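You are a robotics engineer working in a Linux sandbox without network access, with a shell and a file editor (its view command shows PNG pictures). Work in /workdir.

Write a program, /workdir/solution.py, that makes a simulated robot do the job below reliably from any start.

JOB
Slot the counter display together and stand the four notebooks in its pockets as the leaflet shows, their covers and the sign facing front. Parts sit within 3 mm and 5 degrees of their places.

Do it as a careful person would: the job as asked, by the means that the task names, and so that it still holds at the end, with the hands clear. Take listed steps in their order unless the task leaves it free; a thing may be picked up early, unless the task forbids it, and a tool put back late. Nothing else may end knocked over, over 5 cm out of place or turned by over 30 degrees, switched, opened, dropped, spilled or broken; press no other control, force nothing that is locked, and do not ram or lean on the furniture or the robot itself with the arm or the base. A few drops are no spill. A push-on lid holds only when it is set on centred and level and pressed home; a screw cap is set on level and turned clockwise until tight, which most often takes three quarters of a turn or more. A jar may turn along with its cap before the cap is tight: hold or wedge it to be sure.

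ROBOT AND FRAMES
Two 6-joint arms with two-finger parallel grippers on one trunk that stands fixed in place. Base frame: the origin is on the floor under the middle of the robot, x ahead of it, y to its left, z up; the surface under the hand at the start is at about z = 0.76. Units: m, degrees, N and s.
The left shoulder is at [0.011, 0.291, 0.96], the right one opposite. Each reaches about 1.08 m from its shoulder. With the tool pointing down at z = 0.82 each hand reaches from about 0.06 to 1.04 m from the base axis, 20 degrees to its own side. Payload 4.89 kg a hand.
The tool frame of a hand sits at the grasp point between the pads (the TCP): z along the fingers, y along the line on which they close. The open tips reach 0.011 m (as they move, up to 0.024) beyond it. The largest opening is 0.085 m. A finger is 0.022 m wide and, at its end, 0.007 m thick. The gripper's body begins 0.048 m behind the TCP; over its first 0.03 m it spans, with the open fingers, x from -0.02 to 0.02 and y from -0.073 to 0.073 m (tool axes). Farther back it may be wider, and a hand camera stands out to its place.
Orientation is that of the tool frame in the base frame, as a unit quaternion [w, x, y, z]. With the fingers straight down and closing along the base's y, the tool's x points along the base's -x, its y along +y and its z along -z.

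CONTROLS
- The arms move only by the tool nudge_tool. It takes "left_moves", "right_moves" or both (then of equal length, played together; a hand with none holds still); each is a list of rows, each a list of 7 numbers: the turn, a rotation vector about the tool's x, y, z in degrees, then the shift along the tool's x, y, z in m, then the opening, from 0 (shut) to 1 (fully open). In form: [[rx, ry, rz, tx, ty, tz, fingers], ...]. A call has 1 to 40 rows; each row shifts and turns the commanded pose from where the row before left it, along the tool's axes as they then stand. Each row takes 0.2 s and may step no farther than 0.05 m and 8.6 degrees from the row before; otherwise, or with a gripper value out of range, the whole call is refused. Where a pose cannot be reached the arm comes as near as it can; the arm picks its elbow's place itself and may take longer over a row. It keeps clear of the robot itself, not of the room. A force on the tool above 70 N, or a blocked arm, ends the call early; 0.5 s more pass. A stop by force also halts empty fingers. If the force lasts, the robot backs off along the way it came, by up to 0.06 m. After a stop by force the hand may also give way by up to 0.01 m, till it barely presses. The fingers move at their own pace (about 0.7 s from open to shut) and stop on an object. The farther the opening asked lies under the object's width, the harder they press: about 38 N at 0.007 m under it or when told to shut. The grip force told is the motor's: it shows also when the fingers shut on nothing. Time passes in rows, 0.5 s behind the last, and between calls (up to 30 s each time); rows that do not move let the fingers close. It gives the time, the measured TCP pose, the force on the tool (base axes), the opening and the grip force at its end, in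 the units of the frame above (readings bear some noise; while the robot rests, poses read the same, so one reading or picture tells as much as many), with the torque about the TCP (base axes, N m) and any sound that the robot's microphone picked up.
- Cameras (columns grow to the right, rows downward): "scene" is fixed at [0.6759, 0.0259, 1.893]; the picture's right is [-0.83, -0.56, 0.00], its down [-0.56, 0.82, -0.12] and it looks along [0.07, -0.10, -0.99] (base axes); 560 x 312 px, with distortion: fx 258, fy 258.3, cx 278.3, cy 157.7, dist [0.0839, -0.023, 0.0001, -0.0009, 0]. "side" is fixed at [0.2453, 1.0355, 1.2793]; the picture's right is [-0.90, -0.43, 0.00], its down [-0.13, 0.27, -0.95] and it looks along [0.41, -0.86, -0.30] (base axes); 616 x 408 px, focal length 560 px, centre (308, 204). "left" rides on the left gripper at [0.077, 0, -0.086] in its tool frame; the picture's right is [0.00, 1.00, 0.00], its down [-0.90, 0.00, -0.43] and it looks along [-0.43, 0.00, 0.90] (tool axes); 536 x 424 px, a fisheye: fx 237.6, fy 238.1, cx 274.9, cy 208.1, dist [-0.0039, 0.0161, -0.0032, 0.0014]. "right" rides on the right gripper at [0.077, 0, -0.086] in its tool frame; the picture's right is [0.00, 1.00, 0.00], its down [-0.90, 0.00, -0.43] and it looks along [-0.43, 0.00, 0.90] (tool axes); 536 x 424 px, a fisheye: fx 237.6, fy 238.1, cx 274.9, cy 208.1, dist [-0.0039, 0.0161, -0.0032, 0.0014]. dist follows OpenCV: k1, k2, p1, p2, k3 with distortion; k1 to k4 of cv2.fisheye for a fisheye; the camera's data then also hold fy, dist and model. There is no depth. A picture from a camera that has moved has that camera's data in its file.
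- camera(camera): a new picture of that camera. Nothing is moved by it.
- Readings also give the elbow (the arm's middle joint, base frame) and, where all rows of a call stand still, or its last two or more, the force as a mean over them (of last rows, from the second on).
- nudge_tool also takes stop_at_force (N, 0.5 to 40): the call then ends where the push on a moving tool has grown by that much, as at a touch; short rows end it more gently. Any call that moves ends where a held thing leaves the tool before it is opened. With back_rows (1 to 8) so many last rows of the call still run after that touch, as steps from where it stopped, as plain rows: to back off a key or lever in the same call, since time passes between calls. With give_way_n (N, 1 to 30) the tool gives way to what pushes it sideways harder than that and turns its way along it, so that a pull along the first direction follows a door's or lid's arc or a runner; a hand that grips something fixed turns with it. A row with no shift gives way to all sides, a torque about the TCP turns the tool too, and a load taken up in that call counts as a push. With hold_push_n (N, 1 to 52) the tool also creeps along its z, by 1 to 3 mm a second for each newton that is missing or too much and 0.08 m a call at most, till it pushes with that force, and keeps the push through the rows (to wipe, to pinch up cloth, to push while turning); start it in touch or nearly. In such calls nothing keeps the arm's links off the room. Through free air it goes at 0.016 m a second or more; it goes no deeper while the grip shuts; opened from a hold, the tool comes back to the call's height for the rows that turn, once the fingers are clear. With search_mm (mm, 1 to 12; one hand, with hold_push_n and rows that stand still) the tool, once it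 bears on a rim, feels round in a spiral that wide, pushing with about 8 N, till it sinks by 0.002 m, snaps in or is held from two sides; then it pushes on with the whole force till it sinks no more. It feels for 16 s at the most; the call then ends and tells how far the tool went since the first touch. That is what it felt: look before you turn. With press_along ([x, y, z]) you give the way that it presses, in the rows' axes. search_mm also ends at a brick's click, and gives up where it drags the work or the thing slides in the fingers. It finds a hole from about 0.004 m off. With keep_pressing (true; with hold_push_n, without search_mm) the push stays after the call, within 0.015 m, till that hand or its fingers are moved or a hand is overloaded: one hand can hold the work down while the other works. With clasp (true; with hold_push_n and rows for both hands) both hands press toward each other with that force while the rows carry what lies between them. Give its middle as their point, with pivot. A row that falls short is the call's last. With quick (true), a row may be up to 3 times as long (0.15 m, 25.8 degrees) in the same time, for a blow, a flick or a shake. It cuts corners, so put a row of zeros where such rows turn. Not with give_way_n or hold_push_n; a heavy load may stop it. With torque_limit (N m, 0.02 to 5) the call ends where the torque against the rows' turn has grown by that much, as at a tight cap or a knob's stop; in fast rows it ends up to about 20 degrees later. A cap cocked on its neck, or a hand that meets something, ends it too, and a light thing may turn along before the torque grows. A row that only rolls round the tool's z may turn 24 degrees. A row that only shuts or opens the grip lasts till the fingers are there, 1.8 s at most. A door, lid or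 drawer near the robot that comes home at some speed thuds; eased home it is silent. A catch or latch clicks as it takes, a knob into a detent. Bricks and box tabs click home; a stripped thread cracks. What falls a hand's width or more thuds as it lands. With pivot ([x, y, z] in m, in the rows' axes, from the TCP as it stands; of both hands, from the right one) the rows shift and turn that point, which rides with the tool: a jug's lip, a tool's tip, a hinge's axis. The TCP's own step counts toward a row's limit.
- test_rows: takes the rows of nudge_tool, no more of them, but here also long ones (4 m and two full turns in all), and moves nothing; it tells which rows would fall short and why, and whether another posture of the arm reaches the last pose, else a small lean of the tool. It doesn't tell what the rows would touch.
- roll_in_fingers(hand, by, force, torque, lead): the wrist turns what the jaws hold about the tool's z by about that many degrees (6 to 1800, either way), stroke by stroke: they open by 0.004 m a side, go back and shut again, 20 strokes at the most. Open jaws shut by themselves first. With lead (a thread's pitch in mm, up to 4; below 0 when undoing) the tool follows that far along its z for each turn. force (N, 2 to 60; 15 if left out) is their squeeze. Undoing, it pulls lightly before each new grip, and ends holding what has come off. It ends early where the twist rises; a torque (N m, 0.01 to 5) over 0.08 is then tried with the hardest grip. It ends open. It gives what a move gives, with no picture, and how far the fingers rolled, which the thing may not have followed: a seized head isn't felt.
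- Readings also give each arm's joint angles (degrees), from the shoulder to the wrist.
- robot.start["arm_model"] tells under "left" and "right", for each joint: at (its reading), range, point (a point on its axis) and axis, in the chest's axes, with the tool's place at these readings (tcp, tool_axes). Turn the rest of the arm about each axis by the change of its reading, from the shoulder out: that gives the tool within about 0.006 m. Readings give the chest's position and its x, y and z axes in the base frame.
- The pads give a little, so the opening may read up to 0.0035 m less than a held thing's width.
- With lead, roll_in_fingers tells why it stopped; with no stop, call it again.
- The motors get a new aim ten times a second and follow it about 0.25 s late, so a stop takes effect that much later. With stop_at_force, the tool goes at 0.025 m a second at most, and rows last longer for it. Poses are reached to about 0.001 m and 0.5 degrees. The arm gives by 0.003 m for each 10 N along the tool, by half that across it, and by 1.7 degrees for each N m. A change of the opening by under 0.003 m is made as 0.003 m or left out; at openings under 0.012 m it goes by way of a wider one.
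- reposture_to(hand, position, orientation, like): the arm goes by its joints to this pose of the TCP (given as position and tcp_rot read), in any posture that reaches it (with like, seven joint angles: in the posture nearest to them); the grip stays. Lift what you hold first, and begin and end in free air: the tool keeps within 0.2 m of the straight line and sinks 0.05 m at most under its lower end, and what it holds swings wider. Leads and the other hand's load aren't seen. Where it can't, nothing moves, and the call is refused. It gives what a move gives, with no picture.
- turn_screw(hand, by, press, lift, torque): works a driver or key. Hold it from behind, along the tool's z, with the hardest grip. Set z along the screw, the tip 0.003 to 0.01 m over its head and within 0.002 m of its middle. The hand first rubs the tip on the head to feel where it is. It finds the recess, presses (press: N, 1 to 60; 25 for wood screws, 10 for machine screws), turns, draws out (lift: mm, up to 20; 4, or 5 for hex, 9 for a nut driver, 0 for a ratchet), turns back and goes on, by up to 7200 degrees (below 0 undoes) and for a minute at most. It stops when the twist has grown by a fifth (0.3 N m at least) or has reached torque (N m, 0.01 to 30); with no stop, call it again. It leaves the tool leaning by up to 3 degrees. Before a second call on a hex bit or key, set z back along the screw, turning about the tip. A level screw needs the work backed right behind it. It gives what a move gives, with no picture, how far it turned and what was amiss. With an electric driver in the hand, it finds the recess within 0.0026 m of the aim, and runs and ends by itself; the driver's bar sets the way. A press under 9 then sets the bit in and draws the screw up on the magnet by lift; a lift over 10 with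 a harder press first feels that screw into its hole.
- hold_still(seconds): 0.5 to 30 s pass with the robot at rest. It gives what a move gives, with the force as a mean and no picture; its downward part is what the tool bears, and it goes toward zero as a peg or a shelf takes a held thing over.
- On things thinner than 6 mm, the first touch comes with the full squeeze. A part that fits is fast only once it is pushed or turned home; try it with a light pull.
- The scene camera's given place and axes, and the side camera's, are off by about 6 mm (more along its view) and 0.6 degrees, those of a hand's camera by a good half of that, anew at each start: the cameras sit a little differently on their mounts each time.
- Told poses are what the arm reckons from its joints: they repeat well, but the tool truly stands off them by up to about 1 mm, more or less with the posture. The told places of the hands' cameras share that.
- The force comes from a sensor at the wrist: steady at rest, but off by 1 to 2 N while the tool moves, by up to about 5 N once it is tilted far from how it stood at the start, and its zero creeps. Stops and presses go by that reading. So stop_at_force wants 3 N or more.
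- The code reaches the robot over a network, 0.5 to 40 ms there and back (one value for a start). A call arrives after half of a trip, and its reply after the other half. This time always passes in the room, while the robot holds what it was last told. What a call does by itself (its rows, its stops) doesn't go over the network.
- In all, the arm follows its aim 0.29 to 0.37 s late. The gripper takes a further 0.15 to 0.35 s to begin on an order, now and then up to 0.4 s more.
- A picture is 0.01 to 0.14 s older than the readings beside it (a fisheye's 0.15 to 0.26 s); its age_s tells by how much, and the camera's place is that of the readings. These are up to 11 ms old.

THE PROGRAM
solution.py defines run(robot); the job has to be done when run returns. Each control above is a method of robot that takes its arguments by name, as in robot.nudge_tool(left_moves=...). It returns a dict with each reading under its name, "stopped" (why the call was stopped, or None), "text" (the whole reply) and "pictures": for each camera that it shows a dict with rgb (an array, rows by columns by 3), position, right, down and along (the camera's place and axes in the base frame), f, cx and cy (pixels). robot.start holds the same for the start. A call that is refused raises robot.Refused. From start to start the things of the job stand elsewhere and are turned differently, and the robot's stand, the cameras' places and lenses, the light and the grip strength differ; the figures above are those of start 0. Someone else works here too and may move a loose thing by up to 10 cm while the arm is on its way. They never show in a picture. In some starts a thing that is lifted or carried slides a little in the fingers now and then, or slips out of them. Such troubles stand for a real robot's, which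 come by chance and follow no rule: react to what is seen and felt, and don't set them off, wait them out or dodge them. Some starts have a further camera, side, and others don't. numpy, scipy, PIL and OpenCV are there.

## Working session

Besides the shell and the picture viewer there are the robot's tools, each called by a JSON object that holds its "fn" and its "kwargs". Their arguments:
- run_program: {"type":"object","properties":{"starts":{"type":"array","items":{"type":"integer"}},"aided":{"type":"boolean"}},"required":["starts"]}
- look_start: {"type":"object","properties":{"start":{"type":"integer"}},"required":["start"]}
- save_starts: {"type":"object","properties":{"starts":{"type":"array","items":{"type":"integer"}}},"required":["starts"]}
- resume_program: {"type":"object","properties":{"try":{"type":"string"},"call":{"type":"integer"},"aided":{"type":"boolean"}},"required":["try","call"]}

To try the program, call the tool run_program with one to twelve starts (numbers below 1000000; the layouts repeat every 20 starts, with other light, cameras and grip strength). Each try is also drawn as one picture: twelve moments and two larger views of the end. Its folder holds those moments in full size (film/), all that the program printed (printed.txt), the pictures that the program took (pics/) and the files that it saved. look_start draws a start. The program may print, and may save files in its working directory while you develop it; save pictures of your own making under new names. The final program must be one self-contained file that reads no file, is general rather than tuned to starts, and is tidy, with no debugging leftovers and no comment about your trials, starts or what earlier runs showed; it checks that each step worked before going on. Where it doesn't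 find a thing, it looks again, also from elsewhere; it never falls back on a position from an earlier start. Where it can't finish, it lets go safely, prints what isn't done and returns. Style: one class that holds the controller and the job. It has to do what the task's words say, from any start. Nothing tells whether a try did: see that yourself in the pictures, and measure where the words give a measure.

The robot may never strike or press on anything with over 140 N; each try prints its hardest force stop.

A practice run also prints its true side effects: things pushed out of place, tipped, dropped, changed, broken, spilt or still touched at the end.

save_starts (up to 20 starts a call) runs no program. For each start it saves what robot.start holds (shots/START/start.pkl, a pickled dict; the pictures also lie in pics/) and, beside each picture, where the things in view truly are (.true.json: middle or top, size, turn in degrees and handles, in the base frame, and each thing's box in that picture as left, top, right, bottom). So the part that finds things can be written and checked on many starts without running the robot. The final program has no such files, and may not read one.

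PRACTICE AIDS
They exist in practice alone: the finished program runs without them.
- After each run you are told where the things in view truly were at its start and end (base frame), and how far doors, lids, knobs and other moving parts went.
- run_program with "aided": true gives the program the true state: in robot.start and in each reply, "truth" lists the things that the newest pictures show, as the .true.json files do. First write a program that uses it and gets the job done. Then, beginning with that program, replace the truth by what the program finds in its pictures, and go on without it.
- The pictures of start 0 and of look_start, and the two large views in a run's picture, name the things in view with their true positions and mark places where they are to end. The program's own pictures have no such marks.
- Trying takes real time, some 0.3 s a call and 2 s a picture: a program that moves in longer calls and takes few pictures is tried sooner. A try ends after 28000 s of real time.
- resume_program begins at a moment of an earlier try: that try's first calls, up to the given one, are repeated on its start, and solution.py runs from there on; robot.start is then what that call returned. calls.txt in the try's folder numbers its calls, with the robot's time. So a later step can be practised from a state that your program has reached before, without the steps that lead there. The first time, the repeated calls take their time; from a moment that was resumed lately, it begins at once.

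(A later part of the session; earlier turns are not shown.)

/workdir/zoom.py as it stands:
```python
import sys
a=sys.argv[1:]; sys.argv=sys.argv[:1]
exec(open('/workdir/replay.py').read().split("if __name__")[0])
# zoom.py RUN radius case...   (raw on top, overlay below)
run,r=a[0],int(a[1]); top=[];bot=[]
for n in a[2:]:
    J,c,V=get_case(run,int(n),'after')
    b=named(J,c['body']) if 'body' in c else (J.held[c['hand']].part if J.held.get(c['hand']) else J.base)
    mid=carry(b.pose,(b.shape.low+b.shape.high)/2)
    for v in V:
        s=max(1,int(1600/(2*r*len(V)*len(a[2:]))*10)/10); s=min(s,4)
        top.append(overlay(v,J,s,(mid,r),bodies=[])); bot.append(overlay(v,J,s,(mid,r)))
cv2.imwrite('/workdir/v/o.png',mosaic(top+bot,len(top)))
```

```bash
cd /workdir; grep -v "locate\|find" runs/013_start0/log.txt | sed -n '/MOVE low/,$p' | cut -c1-200 | grep -v "^  " | awk 'NR<=95 || /final/'
```

```text
[123  289s] === MOVE low panel to base left x -30 z 0 lean 15 flip 0 cost 0.62
[138  331s] hold low panel vs seat [-0.83  0.66 66.55] [-0.57  0.12  0.06] | in hand [-0.41 -0.5   1.09] [-0.19  0.05 -0.02] | holder [-1.96  0.    1.2 ] [-0.01  0.07  0.13] sup 0.88 0.72 case 27
[141  334s] hold low panel vs seat [-0.29  0.34 49.36] [0.07 0.07 0.08] | in hand [-0.17 -0.24 -0.59] [-0.15  0.03  0.07] | holder [0.01 0.1  0.02] [-0.    0.05 -0.01] sup 0.88 0.75 case 28
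[142  336s] lower 4 vs seat [-0.13  0.36 37.44] [ 0.07 -0.09  0.08] dF [ 0.8 -0.5  0.2]
[143  342s] lower 13 vs seat [ 1.28 -0.06  0.42] [-0.01  0.15  0.07] dF [-1.  -0.5  1.9]
[151  363s] press y 0 level -20 force 14 -> -0.2
[154  371s] press y -160 level -20 force 14 -> -0.2
[156  373s] seated low panel True [ 0.76 -0.34  0.34] [-1.16 -0.08 -0.16] sup 0.89 vs truth [-0.63 -0.05 -0.64] yaw 0.0 tilt 1 case 29
[156  373s] === MOVE medium panel to base left x -30 z 7 lean 30 flip 0 cost 1.29
[170  412s] hold medium panel vs seat [ 0.45 -0.94 78.35] [-0.32  0.34  0.37] | in hand [ 0.48 -0.7  -0.58] [-0.21  0.29 -0.  ] | holder [ 0.29 -0.17 -0.1 ] [ 0.08  0.06 -0.19] sup 0.79 0.83 case 32
[173  415s] hold medium panel vs seat [ 0.76 -0.23 61.87] [ 0.13  0.12 -0.14] | in hand [-0.02  0.35  0.29] [0.15 0.1  0.02] | holder [0.16 0.23 0.15] [-0.02 -0.    0.02] sup 0.87 0.80 case 33
[174  418s] lower 4 vs seat [ 1.35 -0.24 50.62] [ 0.03  0.03 -0.08] dF [ 0.1 -1.3  2.5]
[175  422s] lower 13 vs seat [1.57 0.18 3.31] [ 0.21  0.05 -0.12] dF [-0.2  0.1 -0.8]
[182  443s] press y -0 level -20 force 14 -> -0.3
[186  453s] press y -160 level -20 force 14 -> 0.3
[188  455s] seated medium panel True [ 0.12 -0.26  0.34] [-0.29 -0.54 -0.71] sup 0.80 vs truth [-0.16  1.08 -0.13] yaw -0.6 tilt 0 case 34
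[188  455s] === MOVE tall panel to base left x -110 z 3 lean 45 flip 0 cost 1.82
[202  497s] hold tall panel vs seat [-1.54 -0.24 91.23] [-0.18  0.35  0.08] | in hand [-0.93 -0.72  0.35] [-0.18  0.38 -0.04] | holder [-0.36  0.23  0.21] [ 0.09 -0.06 -0.19] sup 0.83 0.68 case 37
[205  500s] hold tall panel vs seat [-1.02 -0.12 74.66] [0.02 0.15 0.01] | in hand [-0.44 -0.23 -0.29] [-0.08  0.05 -0.07] | holder [-0.05  0.03 -0.43] [-0.    0.02  0.02] sup 0.83 0.70 case 38
[206  503s] lower 4 vs seat [-0.82 -0.39 62.95] [-0.03 -0.11 -0.09] dF [ 0.1 -0.1  2.2]
[207  508s] lower 13 vs seat [ 0.58 -0.26  6.82] [-0.06  0.22 -0.02] dF [ 0.2 -1.3 -6.1]
[213  528s] press y 0 level -20 force 14 -> 2.6
[218  540s] press y -160 level -20 force 14 -> 0.9
[222  550s] press y 0 level -25 force 26 -> -0.1
[225  558s] press y -160 level -25 force 26 -> 0.3
[227  560s] seated tall panel False [ 0.65 -1.27 -0.41] [-0.08 -1.81 -0.22] sup 0.38 vs truth [-1.2   0.91 -1.41] yaw -0.2 tilt 1 case 39
[227  560s] !!! FAIL RuntimeError('the tall panel does not sit right')
[227  560s] === MOVE tall panel to base right x 60 z 3 lean 0 flip 1 cost 0.87
[237  590s] press y 5 level -20 force 14 -> 0.5
[241  599s] press y -155 level -20 force 14 -> 0.5
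[243  602s] seated tall panel True [ 0.9  -0.73  1.4 ] [-0.73 -0.16 -0.14] sup 0.76 vs truth [ 1.44 -0.53 -0.32] yaw -0.3 tilt 1 case 41
[243  602s] === MOVE green notebook to base right x 0 z -7 lean 0 flip 1 cost 0.08
[259  642s] hold green notebook vs seat [  0.54  -0.55 100.68] [-0.1   0.31  0.25] | in hand [0.33 0.42 0.5 ] [-0.16  0.22 -0.09] | holder [ 0.56 -0.19 -0.33] [-0.06  0.   -0.03] sup 0.66 0.80 case 44
[262  645s] hold green notebook vs seat [ 0.59  1.42 83.09] [ 0.28 -0.25 -0.29] | in hand [ 0.61  0.12 -0.32] [ 0.07 -0.07 -0.09] | holder [-0.16 -0.13  0.21] [ 0.01 -0.02 -0.04] sup 0.74 0.79 case 45
[265  647s] hold green notebook vs seat [ 1.3   0.65 82.99] [ 0.34 -0.29 -0.31] | in hand [0.26 0.25 0.15] [ 0.06 -0.03 -0.01] | holder [ 0.12 -0.15 -0.06] [-0.   -0.    0.01] sup 0.71 0.79 case 46
[266  650s] lower 4 vs seat [ 0.7   0.28 70.99] [ 0.18 -0.29 -0.31] dF [-0.7 -0.2  0.1]
[267  657s] lower 4 vs seat [ 1.1   0.73 -0.61] [ 0.26 -0.2  -0.31] dF [-0.1  0.4  1.4]
[271  662s] seated green notebook True [ 0.64 -0.13 -0.42] [-0.1  -0.13 -0.02] sup 0.88 vs truth [ 0.3  -0.98 -1.76] yaw -0.2 tilt 0 case 47
[271  662s] === MOVE red notebook to base right x 0 z -11 lean -15 flip 1 cost 0.26
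[288  710s] hold red notebook vs seat [-1.11  0.68 98.23] [-0.04 -0.41  0.36] | in hand [-2.23  0.28 -1.57] [-0.14 -0.17  0.23] | holder [ 0.04  0.26 -0.28] [ 0.02 -0.01  0.01] sup 0.77 0.79 case 50
[291  712s] hold red notebook vs seat [-0.56  0.18 82.75] [0.17 0.12 0.09] | in hand [-0.02  0.09  0.  ] [ 0.03 -0.05  0.06] | holder [ 0.01  0.15 -0.1 ] [ 0.01 -0.01 -0.01] sup 0.76 0.79 case 51
[292  715s] lower 4 vs seat [-0.65  0.2  70.25] [0.17 0.12 0.09] dF [-0.4  0.3  0. ]
[293  722s] lower 4 vs seat [0.97 0.22 0.25] [0.25 0.04 0.08] dF [0.4 0.5 1.2]
[297  728s] seated red notebook True [ 0.53 -2.65 -0.25] [-1.23  0.02 -0.17] sup 0.83 vs truth [-0.41  0.26 -1.89] yaw -0.4 tilt 0 case 52
[297  728s] === MOVE purple notebook to base right x 0 z 0 lean -15 flip 0 cost 0.52
[313  777s] hold purple notebook vs seat [ 0.17 -0.39 93.73] [-0.23  0.4  -0.36] | in hand [-0.16  0.41 -0.92] [-0.26  0.4  -0.12] | holder [0.25 0.07 0.14] [0.03 0.02 0.19] sup 0.82 0.76 case 55
[316  780s] hold purple notebook vs seat [ 0.19  0.43 77.64] [ 0.09 -0.04 -0.27] | in hand [ 0.17 -0.02 -0.41] [ 0.02  0.03 -0.08] | holder [-0.16 -0.18 -0.02] [-0.02 -0.03 -0.13] sup 0.82 0.77 case 5
[317  783s] lower 4 vs seat [-0.01  0.75 65.14] [ 0.09 -0.04 -0.27] dF [-0.1 -0.1 -0.4]
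[318  790s] lower 4 vs seat [ 0.11  0.88 -0.16] [ 0.09 -0.04 -0.27] dF [0.1 0.1 1.1]
[322  795s] seated purple notebook False [-0.   -0.07  1.73] [ 0.03 -1.15 -2.75] sup 0.47 vs truth [-2.73  1.34 -0.05] yaw -2.9 tilt 2 case 57
[322  795s] !!! FAIL RuntimeError('the purple notebook does not sit right')
[322  795s] === MOVE purple notebook to base right x 0 z 0 lean -15 flip 1 cost 0.49
[339  844s] hold purple notebook vs seat [-0.09  0.39 94.74] [ 0.14 -0.02  0.05] | in hand [-0.33  0.59  0.49] [-0.04 -0.07  0.01] | holder [0.31 0.25 0.19] [-0.05  0.07  0.03] sup 0.74 0.81 case 60
[342  846s] hold purple notebook vs seat [ 0.05  0.61 77.4 ] [ 0.21 -0.14 -0.08] | in hand [ 0.23 -0.03 -0.02] [ 0.05 -0.12 -0.11] | holder [-0.28  0.02  0.21] [0.   0.02 0.01] sup 0.78 0.83 case 61
[343  850s] lower 4 vs seat [ 0.35  0.74 65.7 ] [ 0.21 -0.14 -0.08] dF [-0.3 -0.5  0.1]
[344  856s] lower 4 vs seat [-0.56  0.6  -0.2 ] [ 0.21 -0.14 -0.08] dF [-0.1 -0.3  1. ]
[348  861s] seated purple notebook True [ 1.61  0.93 -0.32] [-0.16 -0.78 -0.35] sup 0.74 vs truth [ 1.78 -1.78 -1.87] yaw -0.5 tilt 0 case 62
[348  861s] === MOVE orange notebook to base right x 0 z 0 lean -30 flip 0 cost 0.60
[368  920s] hold orange notebook vs seat [-0.56  0.26 95.53] [-0.41  0.56 -0.14] | in hand [-1.31  0.35  0.21] [-0.31  0.7  -0.04] | holder [-0.23  0.18  0.01] [-0.03 -0.03  0.18] sup 0.76 0.74 case 6
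[371  922s] hold orange notebook vs seat [-0.78 -0.63 77.48] [-0.15  0.12 -0.05] | in hand [ 0.23  0.06 -0.69] [-0.05 -0.09  0.06] | holder [ 0.04  0.12 -0.04] [ 0.01 -0.02 -0.03] sup 0.72 0.78 case 6
[372  925s] lower 4 vs seat [-0.98 -0.22 65.08] [-0.15  0.12 -0.05] dF [-0.2  0.3  0. ]
[373  929s] lower 4 vs seat [-2.18 -2.37 33.67] [-0.54  0.36  0.05] dF [-1.2  0.8  0.6]
[374  930s] lower 7 vs seat [-2.08 -2.07 33.47] [-0.58  0.43  0.23] dF [0.4 0.  0.5]
[376  930s] hold orange notebook vs seat [-0.29 -2.13 34.36] [-0.47 -0.54  0.32] | in hand [ 2.14 -0.05  0.92] [ 0.07 -0.98 -0.02] | holder [-0.12 -0.38  0.02] [-0.01  0.04 -0.1 ] sup 0.81 0.77 case 6
[379  935s] hold orange notebook vs seat [-1.19 -1.03 79.23] [-0.36  0.1   0.06] | in hand [-2.66 -0.   -0.47] [0.02 0.98 0.03] | holder [0.   0.64 0.02] [ 0.01 -0.05  0.16] sup 0.78 0.77 case 68
[382  937s] hold orange notebook vs seat [-0.58 -0.49 77.86] [-0.45  0.17  0.02] | in hand [ 0.6   0.07 -0.13] [-0.06  0.07 -0.07] | holder [ 0.05 -0.5   0.05] [-0.   -0.02 -0.04] sup 0.76 0.78 case 6
[383  940s] lower 4 vs seat [-0.28 -0.78 65.16] [-0.45  0.17  0.02] dF [ 0.1 -0.2  0.8]
[384  944s] lower 4 vs seat [-1.43 -1.7  33.76] [-0.46  0.42  0.28] dF [-0.4  0.1  0.7]
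[385  945s] lower 7 vs seat [-1.53 -1.6  33.86] [-0.43  0.34  0.1 ] dF [-1.   0.7  0.5]
[387  945s] hold orange notebook vs seat [-0.04 -1.72 34.52] [-0.35 -0.92  0.15] | in hand [ 1.6  -0.03  0.92] [ 0.06 -1.21  0.01] | holder [ 0.03 -0.04  0.2 ] [ 0.06  0.02 -0.03] sup 0.82 0.80 case 7
[390  950s] hold orange notebook vs seat [-1.07  0.1  79.76] [-0.12 -0.27  0.21] | in hand [-1.48  0.03 -0.27] [-0.01  0.89 -0.11] | holder [-0.4  -0.11  0.09] [-0.02 -0.02 -0.15] sup 0.74 0.78 case 7
[391  953s] lower 4 vs seat [-1.16 -0.29 65.76] [-0.12 -0.27  0.21] dF [ 0.  -0.2  0.5]
[392  956s] lower 4 vs seat [-1.83 -1.36 34.26] [-0.51 -0.19  0.31] dF [-1.7 -0.1  2.2]
[393  958s] lower 7 vs seat [-1.98 -1.11 33.85] [-0.38 -0.01  0.19] dF [ 0.2  0.5 -1. ]
[395  958s] hold orange notebook vs seat [-0.22 -1.32 34.34] [-0.25 -0.91  0.26] | in hand [ 1.83 -0.1   0.45] [ 0.12 -0.9   0.06] | holder [ 0.1  -0.07 -0.04] [ 0.    0.01 -0.  ] sup 0.84 0.78 case 7
[398  963s] hold orange notebook vs seat [-1.03  1.39 79.28] [ 0.32 -0.32 -0.01] | in hand [-2.14  0.08 -0.41] [-0.06  0.93 -0.12] | holder [-0.46  0.42 -0.07] [ 0.    0.02 -0.09] sup 0.85 0.78 case 7
[401  964s] hold orange notebook vs seat [-0.53 -0.89 77.83] [ 0.04  0.25 -0.14] | in hand [-0.27  0.03 -0.02] [-0.02  0.12  0.08] | holder [ 0.69 -0.26 -0.17] [-0.02  0.01  0.11] sup 0.74 0.77 case 7
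[404  966s] hold orange notebook vs seat [-0.9   0.25 77.37] [ 0.02  0.16 -0.16] | in hand [0.08 0.   0.1 ] [ 0.   -0.06 -0.06] | holder [-0.32  0.12  0.34] [ 0.03 -0.02 -0.04] sup 0.75 0.78 case 75
[405  969s] lower 4 vs seat [-1.39  0.36 65.67] [ 0.02  0.16 -0.16] dF [ 0.2 -0.1  0.2]
[406  976s] lower 4 vs seat [-0.62  1.43  0.47] [ 0.17 -0.19 -0.2 ] dF [0.  0.6 1.3]
[410  981s] seated orange notebook True [-0.51  0.4   0.25] [-0.35 -0.06 -0.22] sup 0.90 vs truth [ 0.49 -0.45 -0.72] yaw -0.5 tilt 0 case 76
[410  981s] === MOVE sign to base left x -110 z -67 lean 45 flip 0 cost 0.99
[426 1026s] hold sign vs seat [ -3.91   1.69 100.73] [0.12 3.15 0.08] | in hand [-3.39 -0.36  0.6 ] [-0.08  3.44 -0.01] | holder [-1.8  -0.48  0.1 ] [0.09 0.01 0.05] sup 0.60 0.70 case 79
[429 1029s] hold sign vs seat [-3.6  -0.22 82.  ] [ 0.16  0.92 -0.03] | in hand [-3.1  -0.25  0.09] [0.06 0.7  0.04] | holder [-0.45  0.15  0.23] [-0.01  0.01  0.04] sup 0.64 0.67 case 80
[432 1031s] hold sign vs seat [-3.62 -0.41 83.16] [-0.04  1.   -0.03] | in hand [-3.44 -0.33 -0.14] [-0.06  1.03 -0.11] | holder [ 0.3   0.15 -0.02] [-0.    0.01  0.  ] sup 0.65 0.68 case 81
[435 1033s] hold sign vs seat [-3.64  0.04 82.77] [ 0.06  1.   -0.01] | in hand [-2.79  0.02  0.06] [ 0.03  0.83 -0.03] | holder [-0.04  0.18  0.02] [ 0.03 -0.01 -0.02] sup 0.59 0.67 case 82
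[438 1035s] hold sign vs seat [-3.73 -0.16 83.18] [-0.05  1.21 -0.05] | in hand [-4.15  0.02 -0.25] [-0.12  1.28  0.04] | holder [ 0.12  0.14 -0.04] [-0.01  0.01  0.08] sup 0.59 0.66 case 83
[441 1037s] hold sign vs seat [-3.79  0.03 82.9 ] [0.06 1.   0.07] | in hand [-2.54 -0.18  0.07] [-0.03  0.89  0.02] | holder [ 0.04 -0.33 -0.06] [ 0.01 -0.   -0.03] sup 0.57 0.66 case 84
[442 1039s] !!! FAIL RuntimeError('the sign does not come over its place')
[442 1039s] === MOVE sign to base right x 70 z -27 lean -45 flip 0 cost 0.86
[447 1045s] hold sign vs seat [-3.54 -0.08 99.9 ] [-0.05  2.09 -0.01] | in hand [-2.98  0.05  0.13] [-0.09  2.04  0.02] | holder [-0.1  -0.52  0.14] [-0.04  0.02 -0.02] sup 0.56 0.67 case 85
[450 1048s] hold sign vs seat [-8.61 -0.55 90.59] [-0.12  6.3   0.06] | in hand [-8.11 -0.11  7.4 ] [0.03 6.19 0.08] | holder [-0.18  0.3  -0.21] [ 0.02 -0.04 -0.04] sup 0.57 0.66 case 86
[453 1052s] hold sign vs seat [ 2.68 -0.23 98.78] [-0.18 -0.23  0.06] | in hand [ 2.15  0.2  -0.75] [-0.07 -0.28 -0.05] | holder [0.16 0.16 0.27] [-0.03  0.04  0.01] sup 0.56 0.65 case 87
[456 1054s] hold sign vs seat [ 9.96 -0.3  90.44] [-0.14 -3.79  0.04] | in hand [ 8.8  -0.25  6.96] [ 0.07 -3.56 -0.02] | holder [-0.17  0.19  0.02] [ 0.   -0.03 -0.  ] sup 0.56 0.64 case 88
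[459 1058s] hold sign vs seat [ -3.82  -0.52 100.57] [-0.11  2.83  0.02] | in hand [-3.36 -0.15  0.63] [-0.04  2.79 -0.05] | holder [-0.06 -0.12 -0.16] [0.02 0.01 0.02] sup 0.55 0.67 case 89
[505 1103s] final left cheek plywood cheek [ 1. -1.  0.] tilt 1
[505 1103s] final middle cheek plywood cheek [ 0. -1.  0.] tilt 1
[505 1103s] final right cheek plywood cheek [ 0. -1.  0.] tilt 1
[505 1103s] final low panel low cross panel [0.  0.  0.5] tilt 2
[505 1103s] final medium panel medium cross panel [ 0. -1. -0.] tilt 1
[505 1103s] final tall panel tall cross panel [ 0.  -1.   0.5] tilt 1
[505 1103s] final green notebook green display notebook [ 1.25 -0.5   0.  ] tilt 0
[505 1103s] final red notebook red display notebook [ 1.25 -1.5   0.  ] tilt 0
[505 1103s] final purple notebook purple display notebook [1.25 0.5  0.  ] tilt 0
[505 1103s] final orange notebook orange display notebook [2.25 0.5  0.  ] tilt 0
[505 1103s] final sign display sign [ 0.   4.  77.5] tilt 14
```

```bash
cd /workdir && python3 zoom.py 013_start0 130 67; grep -v "locate\|find" runs/013_start8/log.txt | sed -n '/MOVE green/,$p' | cut -c1-180 | grep -v "^  " | head -70
```

```text
[289  688s] === MOVE green notebook to base right x 0 z -7 lean -30 flip 1 cost 0.47
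[306  736s] hold green notebook vs seat [ -2.22   0.58 100.85] [0.11 0.15 0.06] | in hand [-3.02  0.18 -1.03] [0.07 0.19 0.05] | holder [-0.28  0.72 -1.17] [ 0.04 -0.02  0.05] sup 
[309  738s] hold green notebook vs seat [-0.26  0.31 83.27] [ 0.05 -0.09  0.  ] | in hand [ 0.04 -0.15  0.65] [-0.09 -0.27 -0.03] | holder [-0.11  0.04  0.09] [-0.03  0.04  0.02] s
[310  741s] lower 4 vs seat [-0.69  0.41 70.57] [ 0.03 -0.07 -0.08] dF [ 0.  -0.2  0.3]
[311  744s] lower 4 vs seat [-1.34 -0.98 51.68] [-0.4   0.09  0.21] dF [-1.1  0.  -0.3]
[312  745s] lower 7 vs seat [-1.34 -1.69 50.67] [-0.28  0.09  0.01] dF [0.2 0.6 1.6]
[314  745s] hold green notebook vs seat [-1.18 -2.09 50.78] [-0.57  0.06 -0.11] | in hand [ 0.23 -0.35  0.13] [-0.26 -0.03 -0.07] | holder [ 0.05 -0.05  0.04] [ 0.   -0.03  0.04] s
[317  749s] hold green notebook vs seat [-1.72 -0.19 85.7 ] [-0.34  0.1  -0.03] | in hand [-0.54 -0.1  -0.35] [ 0.09  0.25 -0.01] | holder [ 0.05  0.17 -0.23] [ 0.03 -0.03 -0.06] s
[320  750s] hold green notebook vs seat [-0.88  0.08 83.21] [0.15 0.11 0.04] | in hand [0.24 0.27 0.32] [ 0.07 -0.26  0.1 ] | holder [-0.03 -0.02  0.19] [-0.02  0.01  0.02] sup 0.8
[321  754s] lower 4 vs seat [-1.35  0.01 69.71] [0.15 0.11 0.04] dF [-0.3 -0.4  0.4]
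[322  760s] lower 4 vs seat [0.13 0.67 0.1 ] [ 0.23 -0.12  0.02] dF [0.5 0.4 1. ]
[326  766s] seated green notebook True [-0.07  0.23 -0.45] [-0.08 -0.53  0.31] sup 0.85 vs truth [-0.15  0.85 -1.83] yaw 0.2 tilt 0 case 55
[326  766s] === MOVE red notebook to base right x 30 z -4 lean -45 flip 0 cost 0.99
[345  822s] hold red notebook vs seat [-1.32 -0.68 99.89] [-0.17 -0.14  0.05] | in hand [-0.75 -0.39  0.22] [-0.04  0.11  0.03] | holder [-0.22 -0.32  0.59] [ 0.07 -0.07  0.09] sup
[348  825s] hold red notebook vs seat [ 0.78 -0.16 83.83] [-0.3   0.04  0.18] | in hand [-0.5  -0.05  1.23] [-0.13  0.18  0.08] | holder [0.24 0.64 0.1 ] [ 0.   -0.01 -0.05] sup 0.
[349  828s] lower 4 vs seat [ 0.51 -0.55 71.33] [-0.3   0.04  0.18] dF [-0.2 -0.6  0.7]
[350  834s] lower 4 vs seat [ 0.   -0.59  0.47] [-0.23  0.11  0.15] dF [0.4 0.7 1.1]
[354  839s] seated red notebook True [ 0.39 -1.73 -0.6 ] [-0.6  -0.17  0.41] sup 0.87 vs truth [-0.43  0.37 -1.18] yaw 0.2 tilt 0 case 60
[354  839s] === MOVE purple notebook to base right x 0 z 0 lean -45 flip 1 cost 0.73
[374  894s] hold purple notebook vs seat [-0.54  0.04 96.42] [ 0.16  0.42 -0.22] | in hand [0.54 0.46 1.09] [-0.05  0.14  0.07] | holder [ 0.29 -0.63 -0.2 ] [-0.1   0.02  0.09] sup
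[377  896s] hold purple notebook vs seat [ 0.06 -0.66 78.44] [-0.17 -0.2  -0.24] | in hand [-0.29 -0.24 -0.01] [ 0.06  0.05 -0.06] | holder [-0.21  0.24 -0.  ] [ 0.02 -0.02 -0.07] 
[378  899s] lower 4 vs seat [-0.62 -0.55 65.43] [-0.1  -0.13 -0.27] dF [-0.3  0.1  0. ]
[379  905s] lower 4 vs seat [0.77 0.01 5.34] [-0.07 -0.31 -0.19] dF [-0.1 -0.2  1.1]
[380  906s] lower 7 vs seat [0.48 0.1  5.34] [ 0.01 -0.23 -0.22] dF [0.5 0.3 1.1]
[382  906s] hold purple notebook vs seat [ 1.74 -0.16  5.13] [-0.05 -0.39 -0.25] | in hand [ 1.05  0.04 -0.33] [-0.1  -0.19  0.02] | holder [ 0.22  0.17 -0.15] [-0.04  0.04  0.04] 
[385  913s] hold purple notebook vs seat [-2.92 -0.33 79.86] [-0.21  1.3  -0.16] | in hand [-4.06 -0.28 -2.02] [ 0.05  1.71 -0.05] | holder [-0.34 -0.16  0.16] [ 0.03 -0.07 -0.07] 
[388  915s] hold purple notebook vs seat [-0.14 -0.03 76.37] [0.17 0.12 0.26] | in hand [ 0.64 -0.11 -2.13] [-0.04 -0.31 -0.07] | holder [ 0.21  0.01 -0.07] [-0.    0.03  0.05] sup
[389  918s] lower 4 vs seat [-0.44 -0.02 66.07] [0.17 0.12 0.26] dF [ 0.3 -0.1  0.7]
[390  924s] lower 4 vs seat [-0.41  0.18  0.37] [0.17 0.12 0.26] dF [-0.5  0.1  0.9]
[394  930s] seated purple notebook True [ 0.09 -0.72  0.16] [-0.28  0.16  1.03] sup 0.77 vs truth [-0.91  1.59 -1.08] yaw 0.9 tilt 0 case 68
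[394  930s] === MOVE orange notebook to notebook rack right x 0 z 0 lean 0 flip 1 cost 0.05
[415  980s] hold orange notebook vs seat [-0.07 -0.05 56.09] [-0.28  0.35  0.27] | in hand [ 0.11 -0.35 -0.05] [-0.13  0.08 -0.01] | holder [ 0.16 -0.52 -0.76] [ 0.1  -0.01 -0.35] 
[418  982s] hold orange notebook vs seat [ 0.05 -0.05 38.32] [-0.11 -0.05  0.06] | in hand [0.05 0.08 0.71] [-0.07 -0.01 -0.01] | holder [-0.16  0.26  0.44] [0.05 0.01 0.19] sup 0.
[419  985s] lower 4 vs seat [-0.03  0.22 25.52] [-0.11 -0.05  0.06] dF [ 0.6 -0.1  0.3]
[420  988s] lower 4 vs seat [0.03 0.3  1.12] [-0.11 -0.05  0.06] dF [-0.3  0.5  1.1]
[424  993s] seated orange notebook True [1.43 0.97 0.58] [ 0.02 -0.27 -0.04] sup 0.87 vs truth [-0.22 -0.6  -0.64] yaw -0.5 tilt 0 case 73
[424  993s] === MOVE orange notebook to base left x 0 z 0 lean 45 flip 0 cost 0.94
[446 1051s] hold orange notebook vs seat [ 3.38 -0.42 94.88] [-0.09 -0.88 -0.09] | in hand [ 3.14 -0.39  0.13] [ 0.04 -0.54 -0.12] | holder [ 0.57 -0.26  0.22] [ 0.05 -0.13 -0.01] 
[449 1053s] hold orange notebook vs seat [-0.51 -0.53 77.22] [-0.06  0.18 -0.06] | in hand [ 0.61  0.11 -0.68] [-0.05 -0.09  0.01] | holder [-0.12 -0.14  0.01] [0.01 0.01 0.01] sup
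[450 1056s] lower 4 vs seat [-0.49 -0.13 65.22] [-0.06  0.18 -0.06] dF [-1.   0.   0.4]
[451 1059s] lower 4 vs seat [-0.24  0.66 37.02] [ 0.02  0.25 -0.03] dF [0.7 0.2 1.4]
[452 1061s] lower 7 vs seat [ 0.16  0.66 36.82] [ 0.02  0.25 -0.03] dF [-0.6 -0.7 -0.1]
[454 1061s] hold orange notebook vs seat [-0.25  0.49 36.77] [0.06 0.3  0.02] | in hand [-0.61 -0.13 -0.11] [ 0.01  0.01 -0.  ] | holder [-0.04  0.14 -0.03] [-0.04  0.03 -0.05] sup
[457 1065s] hold orange notebook vs seat [-0.32  0.04 81.3 ] [-0.07  0.39 -0.16] | in hand [ 0.1  -0.14  0.2 ] [-0.02  0.2  -0.05] | holder [-0.04 -0.34  0.15] [ 0.03 -0.03  0.09] 
[460 1067s] hold orange notebook vs seat [ 0.96  0.62 78.15] [ 0.2   0.03 -0.26] | in hand [-0.3   0.06 -0.06] [ 0.07 -0.02 -0.08] | holder [ 0.1   0.5  -0.28] [-0.02 -0.02 -0.07] 
[461 1070s] lower 4 vs seat [ 0.18  0.21 65.75] [ 0.2   0.03 -0.26] dF [-0.3 -0.5  0.8]
[462 1074s] lower 4 vs seat [ 0.11 -0.01 37.25] [ 0.2   0.03 -0.26] dF [-0.1  0.6  0.6]
[463 1075s] lower 7 vs seat [ 0.04  0.11 37.14] [ 0.24  0.14 -0.16] dF [-0.3  0.2  0.3]
[465 1075s] hold orange notebook vs seat [ 0.3   0.35 36.95] [ 0.26 -0.03 -0.16] | in hand [ 0.44  0.29 -0.04] [-0.01 -0.17  0.05] | holder [ 0.04 -0.19  0.16] [-0.01  0.03  0.05] 
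[468 1079s] hold orange notebook vs seat [ 0.33  0.23 81.64] [ 0.15  0.07 -0.13] | in hand [-0.75 -0.   -0.08] [-0.05  0.19  0.11] | holder [ 0.02  0.21 -0.35] [-0.01 -0.01 -0.02] 
[471 1081s] hold orange notebook vs seat [ 0.28  0.39 78.17] [ 0.18  0.07 -0.19] | in hand [ 0.04 -0.34  0.18] [ 0.04  0.04 -0.04] | holder [-0.47 -0.02  0.31] [ 0.03 -0.    0.02] 
[472 1084s] lower 4 vs seat [-0.01  0.88 65.27] [ 0.18  0.07 -0.19] dF [0.4 0.  0. ]
[473 1087s] lower 4 vs seat [ 0.12  1.07 37.18] [ 0.26 -0.   -0.16] dF [0.1 0.3 1.1]
[474 1089s] lower 7 vs seat [ 0.12  1.05 37.08] [ 0.41 -0.   -0.1 ] dF [-0.1 -0.3  0.2]
[476 1089s] hold orange notebook vs seat [-0.2   0.64 36.95] [0.37 0.16 0.02] | in hand [-0.39  0.01 -0.13] [-0.05  0.14  0.  ] | holder [0.3  0.01 0.01] [-0.02  0.01 -0.11] sup 0.
[479 1093s] hold orange notebook vs seat [ 0.22 -0.49 80.98] [-0.15 -0.01 -0.16] | in hand [ 0.49  0.04 -0.12] [-0.01 -0.18 -0.09] | holder [ 0.01  0.25 -0.23] [-0.01 -0.    0.06] 
[482 1095s] hold orange notebook vs seat [-0.48 -0.52 78.82] [-0.07  0.08  0.11] | in hand [ 0.    0.03 -0.05] [ 0.06  0.18 -0.24] | holder [ 0.05 -0.46 -0.01] [ 0.02 -0.01  0.03] 
[483 1098s] lower 4 vs seat [-0.26 -0.32 65.32] [-0.07  0.08  0.11] dF [-0.1 -0.4  0.5]
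[484 1102s] lower 4 vs seat [-1.   -1.81 33.53] [-0.49  0.23  0.29] dF [-0.2 -0.3  0. ]
[485 1103s] lower 7 vs seat [-0.62 -1.99 33.23] [-0.45  0.16 -0.05] dF [-0.3 -0.8  0.2]
[487 1103s] hold orange notebook vs seat [-1.65 -2.35 33.59] [-0.53  0.69  0.2 ] | in hand [-1.38 -0.34  0.86] [-0.12  0.52  0.15] | holder [-0.11  0.31  0.51] [-0.01  0.03 -0.1 ] 
[488 1108s] !!! FAIL RuntimeError('the orange notebook does not go into the base')
[488 1108s] === MOVE orange notebook to base left x -36 z 0 lean 0 flip 0 cost 1.15
[492 1113s] hold orange notebook vs seat [ 1.03  0.46 95.13] [-0.01 -0.47  0.28] | in hand [ 0.26 -0.25 -0.27] [-0.07 -0.32  0.08] | holder [ 0.07  0.29 -0.7 ] [ 0.01 -0.03 -0.01] 
[495 1115s] hold orange notebook vs seat [ 0.16 -1.43 77.27] [-0.19 -0.05  0.2 ] | in hand [ 0.37 -0.08 -0.39] [ 0.08 -0.06  0.02] | holder [ 0.22 -0.18  0.66] [-0.01  0.    0.08] 
[498 1117s] hold orange notebook vs seat [-0.19 -0.16 78.7 ] [-0.1   0.09  0.28] | in hand [ 0.35 -0.08  0.38] [0.08 0.15 0.01] | holder [-0.42 -0.37 -0.27] [ 0.01  0.   -0.06] sup
[499 1120s] lower 4 vs seat [ 0.42 -0.25 65.5 ] [-0.1   0.09  0.28] dF [-0.8  0.7 -0.1]
[500 1123s] lower 4 vs seat [ 0.58  0.03 37.5 ] [-0.15  0.19  0.17] dF [ 0.5 -0.2  1.6]
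[501 1124s] lower 7 vs seat [ 0.64  0.04 37.6 ] [-0.03  0.01  0.31] dF [ 0.1 -0.7  0.1]
[503 1124s] hold orange notebook vs seat [ 0.25 -0.18 37.46] [-0.01  0.11  0.3 ] | in hand [-0.71 -0.01  0.  ] [0.01 0.09 0.  ] | holder [0.2  0.31 0.15] [-0.    0.    0.01] sup 0.
```

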